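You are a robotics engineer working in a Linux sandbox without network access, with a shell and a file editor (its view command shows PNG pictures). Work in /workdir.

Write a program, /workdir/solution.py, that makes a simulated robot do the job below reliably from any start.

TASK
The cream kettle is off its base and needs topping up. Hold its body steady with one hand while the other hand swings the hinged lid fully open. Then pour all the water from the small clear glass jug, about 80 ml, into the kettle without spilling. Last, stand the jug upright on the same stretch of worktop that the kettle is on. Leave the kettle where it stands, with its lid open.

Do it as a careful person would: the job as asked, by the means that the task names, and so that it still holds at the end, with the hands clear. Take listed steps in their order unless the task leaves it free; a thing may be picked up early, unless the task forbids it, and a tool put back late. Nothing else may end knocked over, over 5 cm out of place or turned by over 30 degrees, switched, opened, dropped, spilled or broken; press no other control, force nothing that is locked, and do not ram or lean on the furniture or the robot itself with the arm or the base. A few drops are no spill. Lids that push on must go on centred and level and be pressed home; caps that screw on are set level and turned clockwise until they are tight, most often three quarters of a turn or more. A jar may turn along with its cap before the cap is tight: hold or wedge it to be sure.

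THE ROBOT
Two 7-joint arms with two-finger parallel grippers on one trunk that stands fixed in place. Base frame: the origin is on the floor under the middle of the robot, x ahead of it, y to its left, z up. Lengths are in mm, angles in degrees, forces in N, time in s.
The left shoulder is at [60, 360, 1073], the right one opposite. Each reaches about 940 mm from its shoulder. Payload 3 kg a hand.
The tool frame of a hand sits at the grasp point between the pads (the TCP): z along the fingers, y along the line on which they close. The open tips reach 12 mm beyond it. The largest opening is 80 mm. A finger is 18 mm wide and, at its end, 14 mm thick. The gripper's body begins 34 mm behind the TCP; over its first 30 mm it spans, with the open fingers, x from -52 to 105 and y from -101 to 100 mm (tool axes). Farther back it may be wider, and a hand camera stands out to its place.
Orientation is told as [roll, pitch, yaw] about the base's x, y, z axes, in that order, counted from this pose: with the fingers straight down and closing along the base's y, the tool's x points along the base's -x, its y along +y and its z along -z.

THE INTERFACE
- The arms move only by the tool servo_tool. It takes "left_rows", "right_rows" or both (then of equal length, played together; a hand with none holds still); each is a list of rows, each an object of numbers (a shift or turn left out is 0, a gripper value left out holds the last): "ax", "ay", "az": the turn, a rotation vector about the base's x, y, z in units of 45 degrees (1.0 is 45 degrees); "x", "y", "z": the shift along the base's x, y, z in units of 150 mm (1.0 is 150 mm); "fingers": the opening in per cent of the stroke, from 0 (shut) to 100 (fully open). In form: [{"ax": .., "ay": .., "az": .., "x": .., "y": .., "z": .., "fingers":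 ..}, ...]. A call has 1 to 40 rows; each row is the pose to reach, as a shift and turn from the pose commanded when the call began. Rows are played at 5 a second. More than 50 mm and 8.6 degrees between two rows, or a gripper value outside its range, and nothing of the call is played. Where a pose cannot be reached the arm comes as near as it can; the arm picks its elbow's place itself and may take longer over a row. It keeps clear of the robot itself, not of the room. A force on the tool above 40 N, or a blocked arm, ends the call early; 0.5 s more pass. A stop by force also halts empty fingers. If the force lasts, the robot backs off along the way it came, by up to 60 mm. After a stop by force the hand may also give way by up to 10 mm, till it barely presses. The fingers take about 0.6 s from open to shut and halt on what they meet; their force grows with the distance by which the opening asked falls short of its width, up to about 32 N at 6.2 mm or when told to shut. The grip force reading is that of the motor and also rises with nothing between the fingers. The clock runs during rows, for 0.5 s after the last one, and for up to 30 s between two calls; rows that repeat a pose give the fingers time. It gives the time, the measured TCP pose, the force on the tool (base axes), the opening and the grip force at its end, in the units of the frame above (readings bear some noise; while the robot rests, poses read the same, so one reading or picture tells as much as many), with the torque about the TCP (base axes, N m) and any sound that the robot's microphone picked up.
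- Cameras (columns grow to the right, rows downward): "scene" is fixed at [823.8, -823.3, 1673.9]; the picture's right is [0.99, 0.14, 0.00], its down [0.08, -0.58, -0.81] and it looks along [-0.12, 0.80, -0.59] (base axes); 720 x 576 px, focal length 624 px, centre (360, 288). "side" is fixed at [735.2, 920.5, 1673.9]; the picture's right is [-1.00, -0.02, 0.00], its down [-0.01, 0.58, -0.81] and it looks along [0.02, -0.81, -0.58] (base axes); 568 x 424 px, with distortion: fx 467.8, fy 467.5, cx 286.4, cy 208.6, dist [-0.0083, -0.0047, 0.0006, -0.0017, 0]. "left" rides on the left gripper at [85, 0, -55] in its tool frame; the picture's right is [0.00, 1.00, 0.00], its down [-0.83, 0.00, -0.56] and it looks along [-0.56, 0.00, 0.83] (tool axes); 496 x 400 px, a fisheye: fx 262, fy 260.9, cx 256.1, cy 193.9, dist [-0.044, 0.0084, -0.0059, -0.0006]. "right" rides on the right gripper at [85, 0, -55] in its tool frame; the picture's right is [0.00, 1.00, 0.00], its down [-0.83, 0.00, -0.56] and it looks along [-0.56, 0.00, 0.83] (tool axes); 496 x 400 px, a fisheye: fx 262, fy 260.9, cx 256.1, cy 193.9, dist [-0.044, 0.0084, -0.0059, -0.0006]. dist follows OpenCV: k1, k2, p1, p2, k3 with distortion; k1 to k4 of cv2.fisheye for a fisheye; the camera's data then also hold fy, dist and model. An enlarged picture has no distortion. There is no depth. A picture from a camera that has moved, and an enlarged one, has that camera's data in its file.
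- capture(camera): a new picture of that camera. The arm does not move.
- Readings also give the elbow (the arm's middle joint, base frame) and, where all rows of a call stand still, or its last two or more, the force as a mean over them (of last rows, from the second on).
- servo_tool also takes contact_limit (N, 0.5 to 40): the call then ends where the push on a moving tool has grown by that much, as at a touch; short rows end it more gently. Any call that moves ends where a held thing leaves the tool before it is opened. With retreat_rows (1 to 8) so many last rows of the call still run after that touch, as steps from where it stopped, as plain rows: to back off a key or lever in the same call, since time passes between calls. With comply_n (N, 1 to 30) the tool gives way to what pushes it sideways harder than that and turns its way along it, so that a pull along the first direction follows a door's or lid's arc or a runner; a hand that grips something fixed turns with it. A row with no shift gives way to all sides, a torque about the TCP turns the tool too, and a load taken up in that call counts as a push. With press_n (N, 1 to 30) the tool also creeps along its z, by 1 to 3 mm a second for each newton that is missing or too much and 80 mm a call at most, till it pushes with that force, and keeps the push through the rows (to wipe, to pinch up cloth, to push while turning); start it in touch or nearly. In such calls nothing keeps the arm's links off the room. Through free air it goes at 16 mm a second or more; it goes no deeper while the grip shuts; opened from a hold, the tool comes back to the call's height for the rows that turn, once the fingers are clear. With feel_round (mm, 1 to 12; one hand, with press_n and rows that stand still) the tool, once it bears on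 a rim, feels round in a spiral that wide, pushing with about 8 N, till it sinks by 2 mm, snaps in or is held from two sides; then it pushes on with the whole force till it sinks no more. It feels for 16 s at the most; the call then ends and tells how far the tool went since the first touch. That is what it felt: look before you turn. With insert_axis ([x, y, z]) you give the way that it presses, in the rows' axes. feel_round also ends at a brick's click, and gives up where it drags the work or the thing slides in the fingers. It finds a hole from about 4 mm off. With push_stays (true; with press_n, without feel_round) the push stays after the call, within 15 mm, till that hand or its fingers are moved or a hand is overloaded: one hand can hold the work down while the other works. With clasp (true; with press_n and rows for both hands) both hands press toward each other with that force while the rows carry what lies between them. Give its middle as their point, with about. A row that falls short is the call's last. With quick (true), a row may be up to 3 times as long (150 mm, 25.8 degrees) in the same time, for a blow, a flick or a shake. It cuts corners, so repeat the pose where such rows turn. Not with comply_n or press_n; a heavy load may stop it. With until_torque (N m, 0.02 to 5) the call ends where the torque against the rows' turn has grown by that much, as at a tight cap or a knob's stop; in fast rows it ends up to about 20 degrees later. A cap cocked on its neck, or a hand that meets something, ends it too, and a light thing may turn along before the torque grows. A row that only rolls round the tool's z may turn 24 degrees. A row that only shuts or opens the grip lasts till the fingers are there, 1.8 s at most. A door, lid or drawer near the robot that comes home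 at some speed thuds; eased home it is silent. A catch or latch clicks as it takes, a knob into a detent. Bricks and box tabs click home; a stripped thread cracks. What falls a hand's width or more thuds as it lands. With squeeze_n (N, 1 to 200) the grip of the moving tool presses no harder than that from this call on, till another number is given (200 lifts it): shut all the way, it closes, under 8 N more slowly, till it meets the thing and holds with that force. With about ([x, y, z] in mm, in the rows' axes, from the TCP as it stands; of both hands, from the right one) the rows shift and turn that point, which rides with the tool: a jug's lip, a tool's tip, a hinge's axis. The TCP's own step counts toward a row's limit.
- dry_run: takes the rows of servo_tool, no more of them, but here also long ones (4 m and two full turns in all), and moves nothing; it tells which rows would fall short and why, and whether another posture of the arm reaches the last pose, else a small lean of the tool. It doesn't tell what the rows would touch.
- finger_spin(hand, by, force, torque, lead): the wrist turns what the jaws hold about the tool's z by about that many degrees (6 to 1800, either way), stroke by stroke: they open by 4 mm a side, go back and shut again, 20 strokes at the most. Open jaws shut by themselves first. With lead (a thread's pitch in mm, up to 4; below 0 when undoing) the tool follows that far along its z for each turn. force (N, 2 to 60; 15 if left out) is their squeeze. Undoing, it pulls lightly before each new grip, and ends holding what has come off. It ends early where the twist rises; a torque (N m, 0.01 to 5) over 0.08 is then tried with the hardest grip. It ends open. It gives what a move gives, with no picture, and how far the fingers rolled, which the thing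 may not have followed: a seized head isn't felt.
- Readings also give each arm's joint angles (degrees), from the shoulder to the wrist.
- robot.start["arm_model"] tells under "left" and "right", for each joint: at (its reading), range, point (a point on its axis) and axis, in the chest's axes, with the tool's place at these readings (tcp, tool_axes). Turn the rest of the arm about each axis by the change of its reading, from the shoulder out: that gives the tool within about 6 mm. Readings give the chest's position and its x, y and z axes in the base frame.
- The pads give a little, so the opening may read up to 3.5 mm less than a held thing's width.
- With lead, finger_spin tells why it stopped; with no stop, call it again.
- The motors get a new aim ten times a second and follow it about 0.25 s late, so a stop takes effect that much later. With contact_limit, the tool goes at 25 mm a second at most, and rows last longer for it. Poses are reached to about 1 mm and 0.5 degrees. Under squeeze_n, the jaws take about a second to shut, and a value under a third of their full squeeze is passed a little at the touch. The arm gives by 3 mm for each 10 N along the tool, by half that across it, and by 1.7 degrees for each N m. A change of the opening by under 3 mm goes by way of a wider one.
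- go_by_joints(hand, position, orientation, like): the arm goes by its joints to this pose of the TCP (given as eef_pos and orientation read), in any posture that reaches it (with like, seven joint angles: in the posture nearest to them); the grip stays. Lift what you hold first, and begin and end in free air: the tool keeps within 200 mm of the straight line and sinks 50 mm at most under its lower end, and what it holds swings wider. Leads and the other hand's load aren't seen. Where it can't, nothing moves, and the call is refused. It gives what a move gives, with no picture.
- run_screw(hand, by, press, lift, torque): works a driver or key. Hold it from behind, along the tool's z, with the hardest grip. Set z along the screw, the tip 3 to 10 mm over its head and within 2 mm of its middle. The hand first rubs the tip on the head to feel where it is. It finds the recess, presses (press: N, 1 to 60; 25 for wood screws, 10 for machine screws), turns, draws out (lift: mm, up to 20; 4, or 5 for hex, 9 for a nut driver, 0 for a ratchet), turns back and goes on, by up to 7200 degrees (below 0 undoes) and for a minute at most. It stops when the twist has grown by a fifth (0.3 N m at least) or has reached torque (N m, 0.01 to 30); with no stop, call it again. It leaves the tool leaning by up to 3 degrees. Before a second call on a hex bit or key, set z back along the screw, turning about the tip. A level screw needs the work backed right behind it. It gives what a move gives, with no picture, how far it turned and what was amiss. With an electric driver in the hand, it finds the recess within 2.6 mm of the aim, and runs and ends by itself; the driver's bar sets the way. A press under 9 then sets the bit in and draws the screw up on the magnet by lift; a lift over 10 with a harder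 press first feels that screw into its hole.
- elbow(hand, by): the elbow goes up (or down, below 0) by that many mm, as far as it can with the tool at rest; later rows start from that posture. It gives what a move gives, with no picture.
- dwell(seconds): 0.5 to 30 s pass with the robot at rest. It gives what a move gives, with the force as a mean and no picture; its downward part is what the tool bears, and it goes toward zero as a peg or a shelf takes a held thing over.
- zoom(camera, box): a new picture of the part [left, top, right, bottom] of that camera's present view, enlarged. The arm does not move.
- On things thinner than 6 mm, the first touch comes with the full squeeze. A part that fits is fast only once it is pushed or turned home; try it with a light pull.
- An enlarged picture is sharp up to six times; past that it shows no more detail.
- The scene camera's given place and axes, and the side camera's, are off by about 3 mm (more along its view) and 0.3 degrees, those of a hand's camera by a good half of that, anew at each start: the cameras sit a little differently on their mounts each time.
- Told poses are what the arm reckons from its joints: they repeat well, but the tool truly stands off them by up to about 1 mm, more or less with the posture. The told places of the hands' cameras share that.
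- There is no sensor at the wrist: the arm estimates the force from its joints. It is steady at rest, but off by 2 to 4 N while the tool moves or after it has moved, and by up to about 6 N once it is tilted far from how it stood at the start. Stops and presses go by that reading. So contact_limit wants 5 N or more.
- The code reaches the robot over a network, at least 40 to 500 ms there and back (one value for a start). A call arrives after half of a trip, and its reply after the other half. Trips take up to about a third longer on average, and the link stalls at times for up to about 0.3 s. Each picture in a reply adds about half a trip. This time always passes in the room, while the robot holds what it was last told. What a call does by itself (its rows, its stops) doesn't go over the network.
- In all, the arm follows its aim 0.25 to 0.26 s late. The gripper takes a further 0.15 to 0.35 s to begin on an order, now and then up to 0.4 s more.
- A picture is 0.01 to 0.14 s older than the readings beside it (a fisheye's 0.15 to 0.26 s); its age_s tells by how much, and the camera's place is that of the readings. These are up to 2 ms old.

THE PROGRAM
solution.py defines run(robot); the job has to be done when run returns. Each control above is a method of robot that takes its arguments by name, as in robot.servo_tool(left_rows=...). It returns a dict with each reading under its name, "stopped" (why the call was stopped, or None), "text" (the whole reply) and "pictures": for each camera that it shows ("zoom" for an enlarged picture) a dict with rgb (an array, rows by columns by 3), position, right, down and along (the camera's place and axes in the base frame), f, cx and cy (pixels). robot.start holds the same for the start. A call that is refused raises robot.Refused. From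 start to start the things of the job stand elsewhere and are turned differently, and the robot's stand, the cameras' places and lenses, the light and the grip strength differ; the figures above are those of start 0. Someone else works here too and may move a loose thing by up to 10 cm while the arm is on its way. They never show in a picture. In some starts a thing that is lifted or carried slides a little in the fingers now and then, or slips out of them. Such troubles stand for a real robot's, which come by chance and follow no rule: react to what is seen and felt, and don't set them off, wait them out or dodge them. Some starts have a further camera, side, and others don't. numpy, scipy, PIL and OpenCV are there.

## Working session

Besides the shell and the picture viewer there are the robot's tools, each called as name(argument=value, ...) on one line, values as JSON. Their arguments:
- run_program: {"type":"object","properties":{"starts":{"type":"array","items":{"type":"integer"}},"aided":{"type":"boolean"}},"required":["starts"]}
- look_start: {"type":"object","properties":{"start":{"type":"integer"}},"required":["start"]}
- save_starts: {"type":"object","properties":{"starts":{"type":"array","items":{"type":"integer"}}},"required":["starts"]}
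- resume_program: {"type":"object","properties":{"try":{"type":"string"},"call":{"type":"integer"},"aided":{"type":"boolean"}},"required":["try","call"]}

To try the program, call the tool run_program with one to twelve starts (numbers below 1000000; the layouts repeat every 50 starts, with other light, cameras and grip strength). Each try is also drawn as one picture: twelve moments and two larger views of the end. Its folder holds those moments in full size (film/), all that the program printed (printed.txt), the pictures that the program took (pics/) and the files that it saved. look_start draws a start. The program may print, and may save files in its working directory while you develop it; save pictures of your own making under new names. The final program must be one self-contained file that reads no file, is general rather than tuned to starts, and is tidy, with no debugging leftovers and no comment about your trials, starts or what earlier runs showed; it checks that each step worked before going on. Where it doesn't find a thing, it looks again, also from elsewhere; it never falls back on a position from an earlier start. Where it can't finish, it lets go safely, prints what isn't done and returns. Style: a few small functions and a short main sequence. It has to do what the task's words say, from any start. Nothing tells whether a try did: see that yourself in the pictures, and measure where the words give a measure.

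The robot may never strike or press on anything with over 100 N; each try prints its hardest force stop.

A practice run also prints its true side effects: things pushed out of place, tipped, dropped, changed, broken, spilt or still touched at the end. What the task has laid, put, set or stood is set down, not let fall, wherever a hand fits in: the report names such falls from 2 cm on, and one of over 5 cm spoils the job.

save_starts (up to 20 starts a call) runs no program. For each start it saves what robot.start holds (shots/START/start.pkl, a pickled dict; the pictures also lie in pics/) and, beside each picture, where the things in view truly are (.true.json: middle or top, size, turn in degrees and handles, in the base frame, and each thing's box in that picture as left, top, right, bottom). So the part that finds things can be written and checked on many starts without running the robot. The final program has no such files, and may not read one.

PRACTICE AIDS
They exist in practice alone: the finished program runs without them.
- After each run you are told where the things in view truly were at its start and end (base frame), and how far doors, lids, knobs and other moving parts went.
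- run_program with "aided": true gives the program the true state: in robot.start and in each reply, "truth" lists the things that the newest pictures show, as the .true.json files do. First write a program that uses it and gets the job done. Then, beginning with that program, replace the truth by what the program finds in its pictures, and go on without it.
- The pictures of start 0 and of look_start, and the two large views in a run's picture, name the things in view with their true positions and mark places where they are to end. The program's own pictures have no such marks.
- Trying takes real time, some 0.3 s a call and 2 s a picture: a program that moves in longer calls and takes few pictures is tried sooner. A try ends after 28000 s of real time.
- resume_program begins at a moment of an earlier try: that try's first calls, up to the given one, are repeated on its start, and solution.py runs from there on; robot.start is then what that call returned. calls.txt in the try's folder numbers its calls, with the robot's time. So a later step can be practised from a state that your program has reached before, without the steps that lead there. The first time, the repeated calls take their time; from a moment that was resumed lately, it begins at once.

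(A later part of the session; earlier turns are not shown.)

```bash
cd /workdir; ls; wc -l parts/*; cat parts/10_head.py parts/20_vision.py
```

```text
__pycache__
build.sh
cal.py
core.py
dev.py
devrun.py
ed.py
exp.py
exp2.py
feas.py
fing.py
fing2.py
geo.py
lib.py
mont.py
ov.py
parts
pics
runs
sg.py
shots
solution.py
st1.py
st2.py
st3.py
start0
summ.py
tracer.py
v
vt.py
why.py
  102 parts/10_head.py
  207 parts/20_vision.py
  354 parts/30_plan.py
   94 parts/40_arm.py
  187 parts/50_steps.py
  944 total
"""Open a kettle's lid with two hands, pour a jug of water in and stand the jug down.

Lengths are in mm and angles in degrees; poses are 4 x 4 matrices in the base frame.
The kettle's and the jug's frames sit in the middle of the foot, x toward the handle.
The worktop's frame sits in the middle of its stretch, x toward the wall, y toward the sink.
"""
from collections import namedtuple

import cv2
import numpy as np
from scipy.spatial.transform import Rotation

X, Y, Z = np.eye(3)
inv, norm = np.linalg.inv, np.linalg.norm
rng = np.random.default_rng(0)

TRIES = 10
WORKTOP_HEIGHT = 910
STRETCH = np.array([596, 747])
KETTLE_RIM = 196
HINGE = np.array([60., 0, 199])
KNOB = np.array([-14., 0, 222.5])
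SPOUT = np.array([-76., 0, 195])
SWITCH = np.array([[53., -93, 22], [59, -104, 22]])
LID_OPEN = 81
KETTLE_HANDLE = np.array([[64., 0, 178], [90, 0, 180], [104, 0, 177], [115, 0, 168], [121, 0, 153],
                          [126, 0, 76], [123, 0, 58], [111, 0, 46], [80, 0, 36]])
JUG_WAIST = 79.5
JUG_GAPS = 58, 69
JUG_LIP = np.array([33., 0, 99])
JUG_HANDLE = np.array([[32, 0, 73], [38, 0, 78.5], [45, 0, 80], [53, 0, 77], [58, 0, 69],
                       [59.5, 0, 58], [57, 0, 46], [52, 0, 36], [45, 0, 29]])


class Trouble(Exception):
    """A step did not work; the text says what is amiss."""


def check(condition, complaint):
    if not condition:
        raise Trouble(complaint)


# ---------------------------------------------------------------- geometry

def unit(v):
    return v / (norm(v, axis=-1, keepdims=True) + 1e-12)


def shift(way, by=1.0):
    offset = np.asarray(by, float)[..., None] * way
    pose = np.tile(np.eye(4), offset.shape[:-1] + (1, 1))
    pose[..., :3, 3] = offset
    return pose


def turn(axis, by=1.0):
    vector = np.asarray(by, float)[..., None] * axis
    pose = np.tile(np.eye(4), (vector.size // 3, 1, 1))
    pose[:, :3, :3] = Rotation.from_rotvec(vector.reshape(-1, 3), degrees=True).as_matrix()
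    return pose.reshape(vector.shape[:-1] + (4, 4))


def place(pose, points):
    return (pose[..., :3, :3] @ np.asarray(points, float)[..., None])[..., 0] + pose[..., :3, 3]


def change(start, goal):
    """The shift and the rotation vector, in base axes, that lead from one pose to another."""
    rotation = goal[..., :3, :3] @ start[..., :3, :3].swapaxes(-1, -2)
    return goal[..., :3, 3] - start[..., :3, 3], Rotation.from_matrix(rotation).as_rotvec(degrees=True)


def standing(x, y, yaw):
    return shift(X, x) @ shift(Y, y) @ shift(Z, WORKTOP_HEIGHT) @ turn(Z, yaw)


def bearing(vector):
    return np.degrees(np.arctan2(vector[..., 1], vector[..., 0]))


def heading(pose):
    return bearing(pose[..., 0])


def lean(pose):
    return np.degrees(np.arccos(pose[..., 2, 2].clip(-1, 1)))


def wrap(angle):
    return (angle + 180) % 360 - 180


def ring(radius, height, count=24, span=180):
    angles = (np.arange(count) + 0.5) * 2 * span / count - span
    return place(turn(Z, angles), [radius, 0, height])


def lid_swing(angle):
    return shift(HINGE) @ turn(Y, angle) @ shift(-HINGE)



# ---------------------------------------------------------------- outlines of the things

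# How a thing's logarithmic red, green and blue differ from those beside it.
DARK, WOOD, GLASS = (-0.6, -0.6, -0.4), (3, 0, -3), (-4, 0, 6)
GREEN, PINK, BLUE, WATER = (-5, 8.5, -3.5), (2, -3.4, 1.4), (-0.6, 0, 0.5), (-7, 1, 3)


def edge(line, colour, radius=0, depth=99):
    """Rows of point, tangent, colour, radius and depth, for a line with the colour on its left."""
    return np.c_[line, unit(np.gradient(line, axis=0)), np.tile([*colour, radius, depth], (len(line), 1))]


def tube(line, colour, radius):
    return np.r_[edge(line, colour, radius, radius), edge(line[::-1], colour, radius, radius)]


def ball(height, colour, radius):
    return edge(ring(0.1, height, 16), colour, radius, radius)


def spaced(line, count):
    lengths = np.r_[0, np.cumsum(norm(np.diff(line, axis=0), axis=1))]
    return np.transpose([np.interp((np.arange(count) + 0.5) / count, lengths / lengths[-1], column)
                         for column in np.transpose(line)])


PAD = spaced([(9, 32.5, -14.8), (9, 39, -14.8), (9, 48.8, -5.3), (9, 48.8, 9.7), (9, 39, 9.7)], 24)
PADS = np.r_[edge(PAD, DARK), edge(PAD[::-1] * [1, -1, 1], DARK)]
WORKTOP = edge(spaced([(-312, 700, 0), (-312, -380, 0), (308, -380, 0), (308, 402, 0),
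                       (-222, 402, 0), (-222, 700, 0)], 90), WOOD)
LID = edge(ring(-57.7, 0, 24, 130), DARK, 1.2)
KETTLE_BODY = np.r_[tube(spaced(KETTLE_HANDLE, 16), DARK, 11), tube(SWITCH, DARK, 11),
                    edge(ring(77.5, 0.5), DARK, depth=4), edge(ring(77, 13)[::-1], DARK, depth=4)]
SHUT_KETTLE = np.r_[KETTLE_BODY, edge(ring(57.7, 198.5, 24, 135), DARK, 1.2)]
OPEN_KETTLE = np.r_[KETTLE_BODY, edge(ring(55, KETTLE_RIM, 24, 135), DARK)]
JUG = np.r_[tube(ring(32.2, 99), GLASS, 1.8), tube(spaced(JUG_HANDLE, 16), GREEN, 3.8), ball(35, GLASS, 43)]
BYSTANDERS = {"tea tin": (np.r_[ball(35, PINK, 38), ball(85, PINK, 42)], 52, 115),    # outline, radius, height
              "mug": (ball(40, BLUE, 42), 80, 100),
              "kettle's base": (edge(ring(88, 10), DARK, 5), 95, 25)}


# ---------------------------------------------------------------- matching outlines to pictures

def project(view, points):
    """Columns and rows of points in a picture; far off the picture where the lens doesn't reach."""
    x, y, z = np.moveaxis((points - view["position"]) @ view["axes"].T, -1, 0)
    aside = np.hypot(x, y) + 1e-6
    unseen = aside > 1.75 * z
    if view.get("model") == "fisheye":
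        angle = np.arctan2(aside, z)
        scale = angle * np.polyval([*view["dist"][::-1], 1], angle ** 2) / aside
        x, y = x * scale, y * scale
    else:
        x, y = x / np.maximum(z, 1), y / np.maximum(z, 1)
        if view.get("model"):
            k1, k2, p1, p2, k3 = view["dist"]
            square = np.minimum(x * x + y * y, 1)
            scale = np.polyval([k3, k2, k1, 1], square) + 2 * (p1 * y + p2 * x)
            x, y = x * scale + p2 * square, y * scale + p1 * square
    return np.where(unseen, -99, view["cx"] + view["f"] * x), view["cy"] + view.get("fy", view["f"]) * y


def colours(view, points, blur):
    """Logarithmic colours where the points appear, blurred over so many mm."""
    distance = norm(points.reshape(-1, 3)[::7].mean(0) - view["position"])
    size = 1 + 2 * min(20, int(blur * view["f"] / distance))
    image = cv2.blur(cv2.blur(view["logs"], (size, size)), (size, size))
    columns, rows = (part.reshape(len(points), -1).astype(np.float32) for part in project(view, points))
    return cv2.remap(image, columns, rows, cv2.INTER_LINEAR, borderValue=[np.nan] * 3).reshape(points.shape)


def behind_kettle(points, sights):
    nearest = -(points[:, :2] * sights[..., :2]).sum(-1) / (sights[..., :2] ** 2).sum(-1)
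    under_rim = (KETTLE_RIM - points[:, 2]) / np.maximum(sights[..., 2], 1)
    x, y, z = np.moveaxis(points + np.minimum(nearest, under_rim).clip(0, 1)[..., None] * sights, -1, 0)
    return (np.hypot(x, y) < 75 - 0.08 * z) & (under_rim > 0)


def match(view, outline, poses, reach):
    """How well the outline shows at each pose, up to 1, by the colours so many mm off its edges."""
    centres, tangents, tints, radii, depths = np.split(outline, [3, 6, 9, 10], 1)
    sights = place(inv(poses), view["position"])[:, None] - centres
    across = np.array([radii - np.minimum(depths, reach), radii + reach])
    points = centres + across * unit(np.cross(tangents, sights))[:, None]
    seen = colours(view, points @ poses[:, None, :3, :3].swapaxes(2, 3) + poses[:, None, None, :3, 3], 0.63 * reach)
    contrast = np.tanh(((seen[:, 0] - seen[:, 1]) * tints).sum(-1)) - 0.1
    opaque = outline is SHUT_KETTLE or outline is OPEN_KETTLE
    visible = ~behind_kettle(centres, sights) if opaque else np.ones(contrast.shape, bool)
    return np.nansum(contrast * visible, 1) / visible.sum(1).mean()


def fit(views, outline, poses, coarsest, finest, jitter):
    """The best match that these first guesses lead to, by ever finer steps."""
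    for reach in np.geomspace(coarsest, finest, 3 + int(5 * np.log(coarsest / finest))):
        poses = poses[np.argsort(-sum(match(view, outline, poses, reach) for view in views))]
        cell, count = min(reach, 15) ** 2 / 8, int(100 + 14 * min(reach, 15) ** 2)
        firsts = np.unique(np.c_[poses[:, :2, 3], heading(poses) / 3] // cell, axis=0, return_index=True)[1]
        best = poses[np.sort(firsts)[:count // 12]]
        poses = np.r_[best[:10], best[(len(best) * rng.random(count) ** 1.5).astype(int)] @ jitter(count, reach)]
    return best[0]


def on_worktop(count, reach):
    """Random small moves of a standing thing; coarse ones may turn it any way."""
    sizes = reach * rng.uniform(0.15, 1, count)
    angles = rng.normal(0, sizes * np.where(sizes > 7, 8, 1))
    return shift(rng.normal(0, [1, 1, 0], (count, 3)), 0.7 * sizes) @ turn(Z, angles)


def on_floor(count, reach):
    return shift(rng.normal(0, [1, 1, 0], (count, 3)), 0.4 * reach) @ turn(Z, rng.normal(0, reach / 14, count))


def in_space(count, reach):
    return shift(rng.normal(size=(count, 3)), reach * rng.uniform(0.15, 1, count))


def scattered(frame, depth, width, yaw, count):
    spots = rng.uniform(-1, 1, (count, 3)) * [depth, width, 0]
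    return frame @ shift(spots) @ turn(Z, rng.uniform(-yaw, yaw, count))


class Sighting:
    """A standing thing, fitted in each view by itself since each camera is off in its own way."""

    def __init__(self, views, outline, guess):
        self.views, self.outline = views, outline
        self.fits = np.array([fit([view], outline, guess @ on_worktop(400, 7), 5, 1.2, on_worktop)
                              for view in views])
        self.scores = np.concatenate([match(view, outline, pose[None], 1.5) for view, pose in self])
        sights = np.array([view["position"] for view in views]) - place(guess, outline[:, :3].mean(0))
        trust = (1e-4 + (self.scores / 0.15 - 1).clip(0, 1)) / (1 + (norm(sights, axis=1) / 300) ** 2)
        level = unit(sights)[:, :2]
        weights = trust[:, None, None] * (np.eye(2) - 0.8 * level[:, :, None] * level[:, None])
        x, y = np.linalg.solve(weights.sum(0), (weights @ self.fits[:, :2, 3:]).sum(0))[:, 0]
        self.pose = standing(x, y, heading(guess) + np.average(heading(inv(guess) @ self.fits), weights=trust))
        self.fits[self.scores < 0.17] = self.pose
        self.sure = self.scores.max() > 0.28

    def __iter__(self):
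        return zip(self.views, self.fits)

    def has_moved(self, views, hand):
        """Whether new views fit another place clearly better; only that hand's camera has changed its own."""
        views = [{**view, "position": view["position"] + (view["camera"] != hand) * change(pose, self.pose)[0]}
                 for view, pose in zip(views, self.fits)]
        now = fit(views, self.outline, scattered(self.pose, 120, 120, 40, 2500), 10, 2, on_worktop)
        here, there = sum(match(view, self.outline, np.array([self.pose, now]), 2) for view in views)
        offset, rotation = change(self.pose, now)
        return here < 0.2 or (there > here + 0.1 and (norm(offset) > 4 or norm(rotation) > 5))


def raised_lid_score(kettle):
    """How well a fully open lid shows above the kettle, averaged over the views."""
    scores = []
    for view, pose in kettle:
        lids = pose @ lid_swing(LID_OPEN + np.arange(-6, 9, 2)) @ shift(HINGE * Z)
        from_below = place(inv(lids), view["position"])[:, 2] < 0
        scores.append(match(view, LID, lids @ turn(X, 180 * from_below), 4).max())
    return np.mean(scores)


def holds_water(jug):
    """Whether the far edge of a water surface shows in the jug, at any level."""
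    facing = [pose @ turn(Z, bearing(-place(inv(pose), view["position"]))) for view, pose in jug]
    edges = [edge(ring(np.interp(level, [5, 10, 23], [31, 35.5, 39.5]), level, 16, 55), WATER, depth=1)
             for level in range(5, 25)]
    return any(sum(match(view, far_edge, pose[None], 1.2)[0] > 0.3 for view, pose in zip(jug.views, facing))
               for far_edge in edges)


class Eyes:
    """The cameras; those on the hands are set right by where they see their own open fingers."""

    def __init__(self, robot, arms):
        self.robot, self.errors = robot, {}
        for arm in arms:
            view = self.view(arm.side, robot.start["pictures"][arm.side])
            pads = fit([view], PADS, arm.pose @ in_space(500, 4), 3, 0.4, in_space)
            if match(view, PADS, pads[None], 1) > 0.45:
                self.errors[arm.side] = view["axes"] @ change(arm.pose, pads)[0]

    def view(self, camera, picture):
        axes = np.array([picture[name] for name in ("right", "down", "along")])
        return {**picture, "camera": camera, "axes": axes, "logs": np.log(picture["rgb"].astype(np.float32) + 12),
                "position": picture["position"] - self.errors.get(camera, np.zeros(3)) @ axes}

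    def capture(self, camera):
        return self.view(camera, self.robot.capture(camera=camera)["pictures"][camera])

    def overview(self):
        return [self.capture(camera) for camera in self.robot.start["pictures"]]

    def close_up(self, view, points):
        """An enlarged picture round the points, or the same one where they aren't in it."""
        pixels, size = np.array(project(view, points)), view["rgb"].shape[1::-1]
        low, high = pixels.min(1).clip(0, size), pixels.max(1).clip(0, size)
        if (high - low).min() < 25 or pixels.min() < -50:
            return view
        reply = self.robot.zoom(camera=view["camera"], box=np.r_[low, high].astype(int).tolist())
        return self.view(view["camera"], reply["pictures"]["zoom"])

    def inspect_jug(self, views, guess):
        bounds = place(guess, np.r_[ring(60, -5), ring(75, 105)])
        return Sighting([self.close_up(view, bounds) for view in views], JUG, guess)
```

```bash
cd /workdir; cat parts/30_plan.py parts/40_arm.py
```

```text
# ---------------------------------------------------------------- obstacles

def solid(pose, foot, top, radius=0, padding=0):
    """A cylinder between two points of a frame, padded all round."""
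    foot, top = place(pose, foot), place(pose, top)
    return (foot + top) / 2, unit(top - foot), norm(top - foot) / 2, radius, padding


def clearance(centres, radii, solids):
    """The least distance between each set of balls and the solids."""
    least = np.full(centres.shape[:-1], np.inf)
    squares = (centres ** 2).sum(-1)
    for middle, axis, half, radius, padding in solids:
        along = centres @ axis - middle @ axis
        across = np.sqrt(abs(squares - centres @ (2 * middle) + middle @ middle - along ** 2))
        outside = np.maximum(across - radius, 0) ** 2 + np.maximum(abs(along) - half, 0) ** 2
        least = np.minimum(least, np.sqrt(outside) - padding)
    return (least - radii).min(-1)


def room_solids(worktop):
    return [solid(worktop, -900 * Z, 0 * Z, 3000),
            solid(worktop, 295 * X, 900 * X, 3000),                      # back wall
            solid(worktop, -1000 * Y, -1900 * Y, 3000),                  # side wall
            solid(worktop, [255, -247, 150], [310, -247, 150], 60),      # plug
            solid(worktop, [150, 680, 0], [150, 680, 370], 120)]         # tap


def kettle_solids(kettle):
    body = [solid(kettle, 0 * Z, top * Z, radius) for top, radius in ((80, 78), (145, 72), (KETTLE_RIM, 64))]
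    bends = KETTLE_HANDLE[[0, 2, 4, 6, 8]]
    handle = [solid(kettle, a, b, padding=12) for a, b in zip(bends, bends[1:])]
    spout = solid(kettle, [-60, 0, 170], [-60, 0, KETTLE_RIM], 21)
    switch = solid(kettle, SWITCH[0] * Z, SWITCH[1], padding=24)
    return body + handle + [spout, switch]


def lid_solids(kettle, angle):
    lid = kettle @ lid_swing(angle)
    return [solid(lid, [3, 0, 194], [3, 0, 207], 58), solid(lid, KNOB - 15 * Z, KNOB + 5 * Z, 12)]


def jug_solids(jug):
    """The belly, the neck and then the parts of the handle."""
    bends = JUG_HANDLE[[1, 3, 5, 7]]
    handle = [solid(jug, a, b, padding=7) for a, b in zip(bends, bends[1:])]
    return [solid(jug, 0 * Z, 60 * Z, 43), solid(jug, 0 * Z, 100 * Z, 34)] + handle


# ---------------------------------------------------------------- the arms' model

HAND_BALLS = np.array([(0, y, z, 23) for y in np.linspace(-82, 82, 9) for z in (-55, -88)]
                      + [(0, 0, -135, 50), (0, 65, -130, 28), (0, -80, -108, 26), (-38, 0, -58, 21),
                         (-38, 0, -74, 21), (93, 0, -67, 20), (62, 0, -83, 12), (42, 0, -91, 12)])
TRUNK = [solid(np.eye(4), -900 * X, 150 * X, 3000)] + [
    solid(shift(Y, y), 60 * X, 60 * X + 1450 * Z, 150) for y in (-360, 360)]
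LOOKOUTS = np.array([(420, 390, 1430, -25), (530, 170, 1400, 0), (610, 290, 1390, -40)])    # x, y, z, yaw on the left
JUG_BALLS = np.array([(0, 0, 33, 44), (0, 0, 80, 39), (48, 0, 68, 17), (48, 0, 45, 15)])


def finger_balls(gap):
    return np.array([(0, side * (gap / 2 + out), z, 7) for side in (-1, 1) for out, z in ((7, 0), (17, -22))])


def jug_balls(grasp):
    return np.c_[place(inv(grasp), JUG_BALLS[:, :3]), JUG_BALLS[:, 3]]


class Chain:
    """An arm's kinematics and shape, for many postures at once."""

    def __init__(self, start, side):
        model = start["arm_model"][side]
        chest = shift(np.array(start["chest position"]))
        chest[:3, :3] = np.transpose(start["chest axes"])
        tool = shift(np.array(model["tcp"]))
        tool[:3, :3] = Rotation.from_matrix(np.transpose(model["tool_axes"])).as_matrix()
        self.tool, self.reference = chest @ tool, np.array(model["at"])
        self.points, self.axes = place(chest, model["point"]), unit(model["axis"] @ chest[:3, :3].T)
        self.low, self.high = (np.array(model["range"]) + [6, -6]).T
        self.low[3], self.high[3], self.high[5] = 36, 160, 155    # neither stretched nor folded up
        self.ball_links, self.ball_centres, self.ball_radii = map(np.array, zip(*self.link_balls()))
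        x, y, z, yaw = (LOOKOUTS * ([1, 1, 1, 1] if side == "left" else [1, -1, 1, -1])).T
        self.lookouts = self.solve(shift(np.c_[x, y, z]) @ turn(Z, yaw) @ turn(Y, 162),
                                   np.tile([0, -20, 0, 85, 0, 110, 0], (len(x), 1)), 20)[0]
        self.rest = self.lookouts[0]

    def link_balls(self):
        shoulder, bend, elbow, wrist, _, flange = self.points[1:]
        upper, fore = unit(bend - shoulder), self.axes[4] * np.sign(self.axes[4] @ (wrist - elbow))
        forearm = (290, 0, 64), (220, 0, 60), (170, 45, 50), (120, 80, 40), (60, 88, 42), (0, 78, 58), (0, 5, 62)
        return ([(1, shoulder + by * upper, 70) for by in (0, 90, 180, 250)]
                + [(2, elbow + by * self.axes[3], 64) for by in (-50, 50)]
                + [(4, wrist - back * fore - out * self.axes[5], radius) for back, out, radius in forearm]
                + [(5, flange - by * self.tool[:3, 2], 52) for by in (65, 105, 145)])

    def links(self, joints):
        angles = np.radians(joints - self.reference)[..., None, None]
        cross = np.cross(np.eye(3), self.axes[:, None])
        twist = np.zeros((7, 4, 4))
        twist[:, :3, :3], twist[:, :3, 3] = cross, np.cross(self.points, self.axes)
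        links = np.eye(4) + np.sin(angles) * twist + (1 - np.cos(angles)) * (twist @ twist)
        for i in range(1, 7):
            links[..., i, :, :] = links[..., i - 1, :, :] @ links[..., i, :, :]
        return links

    def pose(self, joints):
        return self.links(joints)[..., 6, :, :] @ self.tool

    def balls(self, joints, extra):
        """Centres and radii of the arm's balls; the extra ones are given in the tool's frame."""
        links, hand = self.links(joints), np.r_[HAND_BALLS, extra]
        tool = links[..., 6, :, :] @ self.tool
        centres = (place(links[..., self.ball_links, :, :], self.ball_centres),
                   hand[:, :3] @ tool[..., :3, :3].swapaxes(-1, -2) + tool[..., None, :3, 3])
        return np.concatenate(centres, -2), np.r_[self.ball_radii, hand[:, 3]]

    def room(self, joints, extra, solids):
        centres, radii = self.balls(joints, extra)
        hand = len(self.ball_radii)
        return np.minimum(clearance(centres, radii, solids), clearance(centres[..., hand:, :], radii[hand:], TRUNK))

    def solve(self, goals, joints, steps, ease=0.0):
        """Postures for the goals by least joint motion, and which of them reach their goal."""
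        for left in range(steps, -1, -1):
            links = self.links(joints)
            tool = links[:, 6] @ self.tool
            offset, rotation = change(tool, goals)
            error = np.c_[offset / 300, np.radians(rotation)]
            size = norm(error, axis=1, keepdims=True)
            if not left:
                return joints, size[:, 0] < 0.003
            axes = (links[..., :3, :3] @ self.axes[..., None])[..., 0]
            levers = (tool[:, None, :3, 3] - place(links, self.points)) / 300
            columns = np.concatenate([np.cross(axes, levers), axes], 2)
            rows = columns.swapaxes(1, 2)
            drift = -ease * (left > 4) * self.travel(joints)[..., None] ** 5
            wanted = (error / np.maximum(1, 2 * size))[..., None] - rows @ drift
            step = drift + columns @ np.linalg.solve(rows @ columns + 1e-3 * np.eye(6), wanted)
            joints = np.clip(joints + np.degrees(step[..., 0]), self.low, self.high)

    def travel(self, joints):
        return (2 * joints - self.low - self.high) / (self.high - self.low)

    def strain(self, joints):
        away = ((joints - self.rest) / [110, 130, 110, 200, 200, 250, 400]) ** 2
        return (self.travel(joints) ** 10 + away).sum(-1)

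    def follow(self, paths, seeds=None, ease=0.1):
        """The numbers of the paths that the tool can follow, and the postures along each."""
        if seeds is None:
            seeds = self.rest + rng.normal(size=(len(paths), 7)) * [25, 15, 30, 10, 50, 20, 90]
        joints, good = self.solve(paths[:, 0], np.clip(seeds, self.low, self.high), 25, ease)
        kept, tracks = np.flatnonzero(good), joints[good, None]
        for step in range(1, paths.shape[1]):
            joints, good = self.solve(paths[kept, step], tracks[:, -1], 4)
            good &= abs(joints - tracks[:, -1]).max(1) < 28
            kept, tracks = kept[good], np.concatenate([tracks, joints[:, None]], 1)[good]
        return kept, tracks


# ---------------------------------------------------------------- planning

Way = namedtuple("Way", "cost number path joints")
PART_GAP = 56
TILTS = np.linspace(0, 124, 13)
STREAM = [solid(np.eye(4), 0 * Z, end) for end in ([8, 0, -130], [45, 0, -130], [18, 0, -25])]


def crowding(room, least=6):
    """The cost of passing obstacles at that distance."""
    return np.where(room < least, np.inf, 4 * np.exp(np.minimum(least - room, 0) / 10))


def ranked(chain, paths, costs, extra, solids, seeds=None):
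    """Cost, path and postures of each path that is in reach and clear, best first."""
    kept, tracks = chain.follow(paths, seeds)
    room = chain.room(tracks, extra, solids).min(1)
    costs = costs[kept] + chain.strain(tracks).max(1) + crowding(room)
    return [Way(costs[i], kept[i], paths[kept[i]], tracks[i]) for i in np.argsort(costs) if np.isfinite(costs[i])]


def approach(grasps, length):
    return grasps[..., None, :, :] @ shift(Z, np.linspace(-length, 0, 4))


def either_way(count):
    return turn(Z, rng.choice([0, 180], count))


def viewing_plans(chain, target, solids, count):
    """Postures from which the hand's camera has a free, steep view of a point."""
    slant, (around, roll) = rng.uniform(0, 40, count), rng.uniform(-180, 180, (2, count))
    camera = shift(np.array([85, 0, -55])) @ turn(Y, -24)
    poses = shift(target) @ turn(Z, around) @ turn(Y, 180 - slant) @ turn(Z, roll) @ shift(Z, -250) @ inv(camera)
    sight = np.c_[place(camera, np.outer([60, 110, 160], Z)), [30, 35, 40]]
    ways = ranked(chain, poses[:, None], (slant / 25) ** 2, np.r_[finger_balls(80), sight], solids)
    return [(way.cost, way.joints[0]) for way in ways]


def handle_paths(count):
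    """Random ways to take the kettle by its handle, in its frame, and their costs."""
    at = rng.choice([1.3, 2, 2.5, 3, 3.5, 4.1, 4.2, 4.35, 4.5, 4.7], count)
    point, ahead, behind = (np.transpose([np.interp(at + by, range(9), line) for line in KETTLE_HANDLE.T])
                            for by in (0, 0.3, -0.3))
    bend = np.degrees(np.arctan2(*(behind - ahead).T[::2]))
    around, slant = rng.uniform(-100, 100, count), rng.uniform(-50, 50, count)
    grasps = shift(point) @ turn(Y, bend) @ turn(Z, around) @ turn(Y, slant - 90) @ either_way(count)
    return approach(grasps, 75), (around / 90) ** 2 + (slant / 70) ** 2 + 0.4 * (at < 4)


def spout_paths(count):
    """Random ways to pinch the kettle's wall at the spout, one finger inside and one under it."""
    slant, aside = rng.uniform(58, 68, count), rng.uniform(-8, 8, count)
    grasps = shift(SPOUT) @ turn(Z, aside) @ turn(Y, 180 - slant) @ turn(Z, 90) @ either_way(count)
    return approach(grasps, 60), 2 + ((slant - 62) / 8) ** 2 + (aside / 10) ** 2


def lid_paths(count):
    """Random ways to take the knob, swing the lid up and draw back; the knob rolls between the pads."""
    first, last = rng.uniform(-45, 40, count), rng.uniform(-5, 70, count)
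    poses = (shift(place(lid_swing(np.linspace(0, LID_OPEN, 9)), KNOB))
             @ turn(Y, 180 + np.linspace(first, last, 9).T) @ either_way(count)[:, None] @ shift(Z, -3))
    paths = np.concatenate([approach(poses[:, 0], 60)[:, :3], poses, poses[:, -1:] @ shift(Z, [-25, -50])], 1)
    rolled = LID_OPEN - last + first
    return paths, (first / 50) ** 2 + (rolled / 100) ** 2 + ((LID_OPEN - last) / 90) ** 8


def arm_solids(chain, joints, gap=80):
    return [(centre, Z, 0, 0, radius) for centre, radius in zip(*chain.balls(joints, finger_balls(gap)))]


def lid_plans(holder, opener, kettle, solids, count):
    """Pairs of a hold on the kettle and a swing of the lid that keep clear of each other."""
    solids = solids + kettle_solids(kettle) + lid_solids(kettle, 0)
    paths, costs = lid_paths(count)
    swings = ranked(opener, kettle @ paths, costs, finger_balls(PART_GAP), solids)
    swings = swings[:30] + swings[30::max(1, len(swings) // 50)]
    if not swings:
        return []
    solids = solids + lid_solids(kettle, LID_OPEN)
    paths, costs = handle_paths(3 * count)
    holds = ranked(holder, kettle @ paths, costs, finger_balls(PART_GAP), solids)[:60]
    paths, costs = spout_paths(count // 2)
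    holds += ranked(holder, kettle @ paths, costs, np.empty((0, 4)), solids)[:30]
    centres, radii = opener.balls(np.array([swing.joints for swing in swings]), finger_balls(PART_GAP))
    plans = []
    for hold in holds:
        room = clearance(centres, radii, arm_solids(holder, hold.joints[-1], 24)).min(1)
        costs = hold.cost + np.array([swing.cost for swing in swings]) + crowding(room, 18)
        plans.append((costs.min(), hold, swings[costs.argmin()]))
    return [plan for plan in plans if np.isfinite(plan[0])]


def waist_paths(count):
    """Random ways to take the jug by its waist and lift it, in its frame, the palm just short of the rim."""
    pitch = rng.uniform(5, 55, count)
    short = 34 * np.cos(np.radians(pitch)) + 20 * np.sin(np.radians(pitch)) - 35.5
    grasps = (shift(Z, JUG_WAIST + pitch / 25) @ turn(Z, rng.uniform(-180, 180, count)) @ turn(Y, 90 + pitch)
              @ either_way(count) @ shift(Z, -short))
    return lifting(grasps), ((pitch - 38) / 45) ** 2


def lifting(grasps):
    return np.concatenate([approach(grasps, 90), shift(Z, [35, 70]) @ grasps[:, None]], 1)


def pour_paths(kettle, grasps):
    """For each grasp, a random way to tip the jug so that the stream misses the hand and lands mid-kettle."""
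    count = len(grasps)
    aside, toward = rng.uniform(-90, 90, count), rng.uniform(-180, 180, count)
    height, aim = rng.uniform(45, 125, count), rng.uniform([-16, -9, 0], [3, 9, 0], (count, 3))
    lip = bearing(grasps[..., 2]) + aside
    tipping = turn(Y, TILTS) @ (shift(-JUG_LIP) @ turn(Z, -lip) @ grasps)[:, None]
    heights = KETTLE_RIM + height[:, None] + (200 - height[:, None]) * (1 - TILTS / 72).clip(0)
    paths = kettle @ (shift(aim) @ turn(Z, toward) @ shift(X, -2.3 * np.sqrt(height)))[:, None] @ shift(Z, heights) @ tipping
    hand = np.r_[HAND_BALLS, finger_balls(63)]
    dry = clearance(place(tipping[:, TILTS > 70, None], hand[:, :3]), hand[:, 3], STREAM).min(1)
    over_handle = np.exp(-(wrap(lip) / 35) ** 2)
    return paths, ((height / 65) ** 2 + ((abs(aside) - 70) / 60) ** 2 + (norm(aim + 5 * X, axis=1) / 16) ** 2
                   + over_handle + crowding(dry, 10) / 2)


def pour_plans(chain, kettle, grasps, seeds, solids):
    """Ways to pour with these grasps, each with the number of its grasp, best first."""
    paths, costs = pour_paths(kettle, grasps)
    near = kettle_solids(kettle) + lid_solids(kettle, LID_OPEN)
    jugs = paths @ inv(grasps)[:, None]
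    room = np.minimum(clearance(place(paths[:, :, None], HAND_BALLS[:, :3]), HAND_BALLS[:, 3], near),
                      clearance(place(jugs[:, :, None], JUG_BALLS[:, :3]), JUG_BALLS[:, 3], near)).min(1)
    costs = costs + crowding(room, 10)
    clear = np.flatnonzero(np.isfinite(costs))
    ways = ranked(chain, paths[clear], costs[clear], finger_balls(60), solids + near, seeds[clear])
    return [(clear[way.number], way) for way in ways]


def jug_plans(chain, jug, kettle, solids, count):
    """Ways to pick the jug up that also allow a pour, with their costs."""
    paths, costs = waist_paths(count)
    around = solids + kettle_solids(kettle) + lid_solids(kettle, LID_OPEN) + jug_solids(jug)[2:]
    picks = ranked(chain, jug @ paths, costs, finger_balls(72), around)
    if not picks:
        return []
    picks = [picks[i] for i in (len(picks) * rng.random(5 * count) ** 1.5).astype(int)]
    grasps = inv(jug) @ np.array([pick.path[3] for pick in picks])
    seeds = np.array([pick.joints[-1] for pick in picks])
    pours = pour_plans(chain, kettle, grasps, seeds + rng.normal(0, 12, seeds.shape), solids)
    return [(picks[i].cost + pour.cost + (abs(pour.joints[0] - seeds[i]).max() / 90) ** 2, picks[i], pour)
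            for i, pour in pours]


def on_stretch(worktop, jugs, margin):
    return (abs((inv(worktop) @ jugs)[..., :2, 3]) < STRETCH / 2 - margin).all(-1)


def landing_plans(chain, worktop, jug, grasp, seed, solids, count):
    """Ways to stand the jug well inside the stretch, near where it stood; each is a lift in reverse."""
    moves = shift(rng.normal(0, [1, 1, 0], (count, 3)), rng.uniform(0, 110, count)) @ turn(Z, rng.normal(0, 25, count))
    room = clearance(place((jug @ moves)[:, None], JUG_BALLS[:, :3]), JUG_BALLS[:, 3], solids[1:])
    costs = (norm(moves[:, :3, 3], axis=1) / 120) ** 2 + (heading(moves) / 60) ** 2 + crowding(room, 12)
    costs[~on_stretch(worktop, jug @ moves, 70)] = np.inf
    return ranked(chain, lifting(jug @ moves @ grasp), costs, finger_balls(80), solids, np.tile(seed, (count, 1)))


def detours(chain, corners, size):
    """Random variations of routes, with their stops shifted in space, bent at the joints or pulled straight."""
    stops = corners[:, 1:-1]
    amounts = rng.random((3, len(corners), 1, 1)) ** 2 * rng.random((3,) + stops.shape[:2] + (1,))
    bent = (stops + amounts[0] * ((corners[:, :-2] + corners[:, 2:]) / 2 - stops)
            + amounts[1] * rng.normal(0, 40 * size, (len(corners), 1, 7))).reshape(-1, 7)
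    offsets = size * amounts[2] * rng.normal([0, 0, 200], 200, (len(corners), 1, 3))
    stops = chain.solve(shift(offsets.reshape(-1, 3)) @ chain.pose(bent), bent, 3)[0].reshape(stops.shape)
    return np.concatenate([corners[:, :1], stops, corners[:, -1:]], 1)


def route(chain, start, goal, solids, grasp=None):
    """Postures between which the arm can go straight by its joints; a held jug stays upright."""
    extra = finger_balls(80) if grasp is None else jug_balls(grasp)
    ends = chain.room(np.array([start, goal]), extra, solids)
    corners = np.linspace(start, goal, 5)[None]
    for size in [1, 1, 1, 0.7, 0.5, 0.4, 0.3, 0.2, 0.2, 2] * 4:
        joints = np.linspace(corners[:, :-1], corners[:, 1:], 14, axis=2).reshape(len(corners), -1, 7)
        wanted = np.minimum(ends[0] + 0.4 * abs(joints - start).max(-1), ends[1] + 0.4 * abs(joints - goal).max(-1))
        room = chain.room(joints, extra, solids)
        tilt = 0 * room if grasp is None else lean(chain.pose(joints) @ inv(grasp))
        faults = (np.minimum(wanted - 4, 20) - room).clip(0) + (tilt - 30).clip(0)
        unease = (np.minimum(wanted, 45) - room).clip(0) + (tilt - 12).clip(0)
        best = np.argsort(norm(np.diff(corners, axis=1), axis=2).sum(1) + (5 * faults + 0.3 * unease).sum(1))[:5]
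        if not faults[best[0]].any() and (len(corners) == 1 or size > 1):
            return corners[best[0], 1:] if size > 1 else [goal]
        corners = np.r_[corners[best], detours(chain, corners[rng.choice(best, 70)], size)]
    raise Trouble("there is no free way for the arm")


# ---------------------------------------------------------------- moving the arms

class Arm:
    """One arm of the robot; the newest readings are shared by both."""

    def __init__(self, robot, side, readings):
        self.robot, self.side, self.readings = robot, side, readings
        self.chain = Chain(robot.start, side)
        self.grasp = None       # the tool's pose in the jug's frame while it carries the jug
        self.firm_gaps = 0, 0
        self.way_out = 0        # how far the hand has to draw back before it can move freely

    def reading(self, name):
        return np.array(self.readings[f"{self.side}_{name}"])

    @property
    def joints(self):
        return self.reading("joint angles")

    @property
    def gap(self):
        return float(self.reading("finger_gap"))

    @property
    def pose(self):
        roll, pitch, yaw = self.reading("orientation")
        return shift(self.reading("eef_pos")) @ turn(Z, yaw) @ turn(Y, pitch) @ turn(X, roll) @ turn(Y, 180)

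    def servo(self, rows, **options):
        self.readings.update(self.robot.servo_tool(**{f"{self.side}_rows": rows}, **options))
        return not self.readings["stopped"]

    def pause(self, seconds):
        self.readings.update(self.robot.dwell(seconds=seconds))

    def grip(self, gap, force=200):
        self.servo([{"fingers": gap / 0.8}] * 3, squeeze_n=force)
        return self.gap

    def slide(self, goals, speed=100, spin=30, **options):
        """Move the tool straight from goal to goal (mm/s, degrees/s); tells whether it arrived."""
        poses, last = [], self.pose
        for goal in np.reshape(goals, (-1, 4, 4)):
            offset, rotation = change(last, goal)
            count = max(1, round(5 * max(norm(offset) / speed, norm(rotation) / spin) + 0.3))
            parts = np.arange(1, count + 1) / count
            poses += list(shift(offset, parts) @ shift(last[:3, 3]) @ turn(rotation, parts)
                          @ shift(-last[:3, 3]) @ last)
            last = goal
        for first in range(0, len(poses), 40):
            offsets, rotations = change(self.pose, np.array(poses[first:first + 40]))
            rows = [dict(zip(("x", "y", "z", "ax", "ay", "az"), row))
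                    for row in np.c_[offsets / 150, rotations / 45].tolist()]
            if not self.servo(rows, **options):
                return False
        offset, rotation = change(self.pose, last)
        return norm(offset) < 5 and norm(rotation) < 3

    def swing(self, corners):
        """Go through these postures, in legs short enough to keep to the planned way."""
        for corner in corners:
            legs = 1 + int(abs((corner - self.joints) * [1, 1, 1, 1, 0.7, 0.7, 0.3]).max() / 45)
            for joints in np.linspace(self.joints, corner, legs + 1)[1:]:
                goal = self.chain.pose(joints)
                angles = Rotation.from_matrix((goal @ turn(Y, 180))[:3, :3]).as_euler("xyz", degrees=True)
                try:
                    self.readings.update(self.robot.go_by_joints(
                        hand=self.side, position=goal[:3, 3].tolist(), orientation=angles.tolist(),
                        like=joints.tolist()))
                    arrived = not self.readings["stopped"]
                except self.robot.Refused:
                    arrived = self.slide(self.chain.pose(np.linspace(self.joints, joints, 5)[1:]))
                check(arrived, f"the {self.side} arm was stopped on its way")

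    def take(self, path, opening, widths, force=200):
        """Go in along the path and shut the fingers on something of such a width."""
        self.grip(opening)
        self.way_out = norm(change(path[0], path[-1])[0])
        check(self.slide(path, contact_limit=15), f"the {self.side} hand met something on its way in")
        gap = self.grip(max(widths[0] - 4, 0), force)
        check(widths[0] < gap < widths[1], f"the {self.side} hand missed its hold")
        self.firm_gaps = widths[0], gap + 0.45

    def holds_firmly(self):
        """False once the thing has left the fingers or slid on to a wider part of itself."""
        return self.firm_gaps[0] < self.gap < self.firm_gaps[1]

    def let_go(self):
        if self.way_out:
            self.grip(min(self.gap + 28, 80))
            self.slide(self.pose @ shift(Z, -self.way_out), 70)
        self.grasp, self.way_out = None, 0
```

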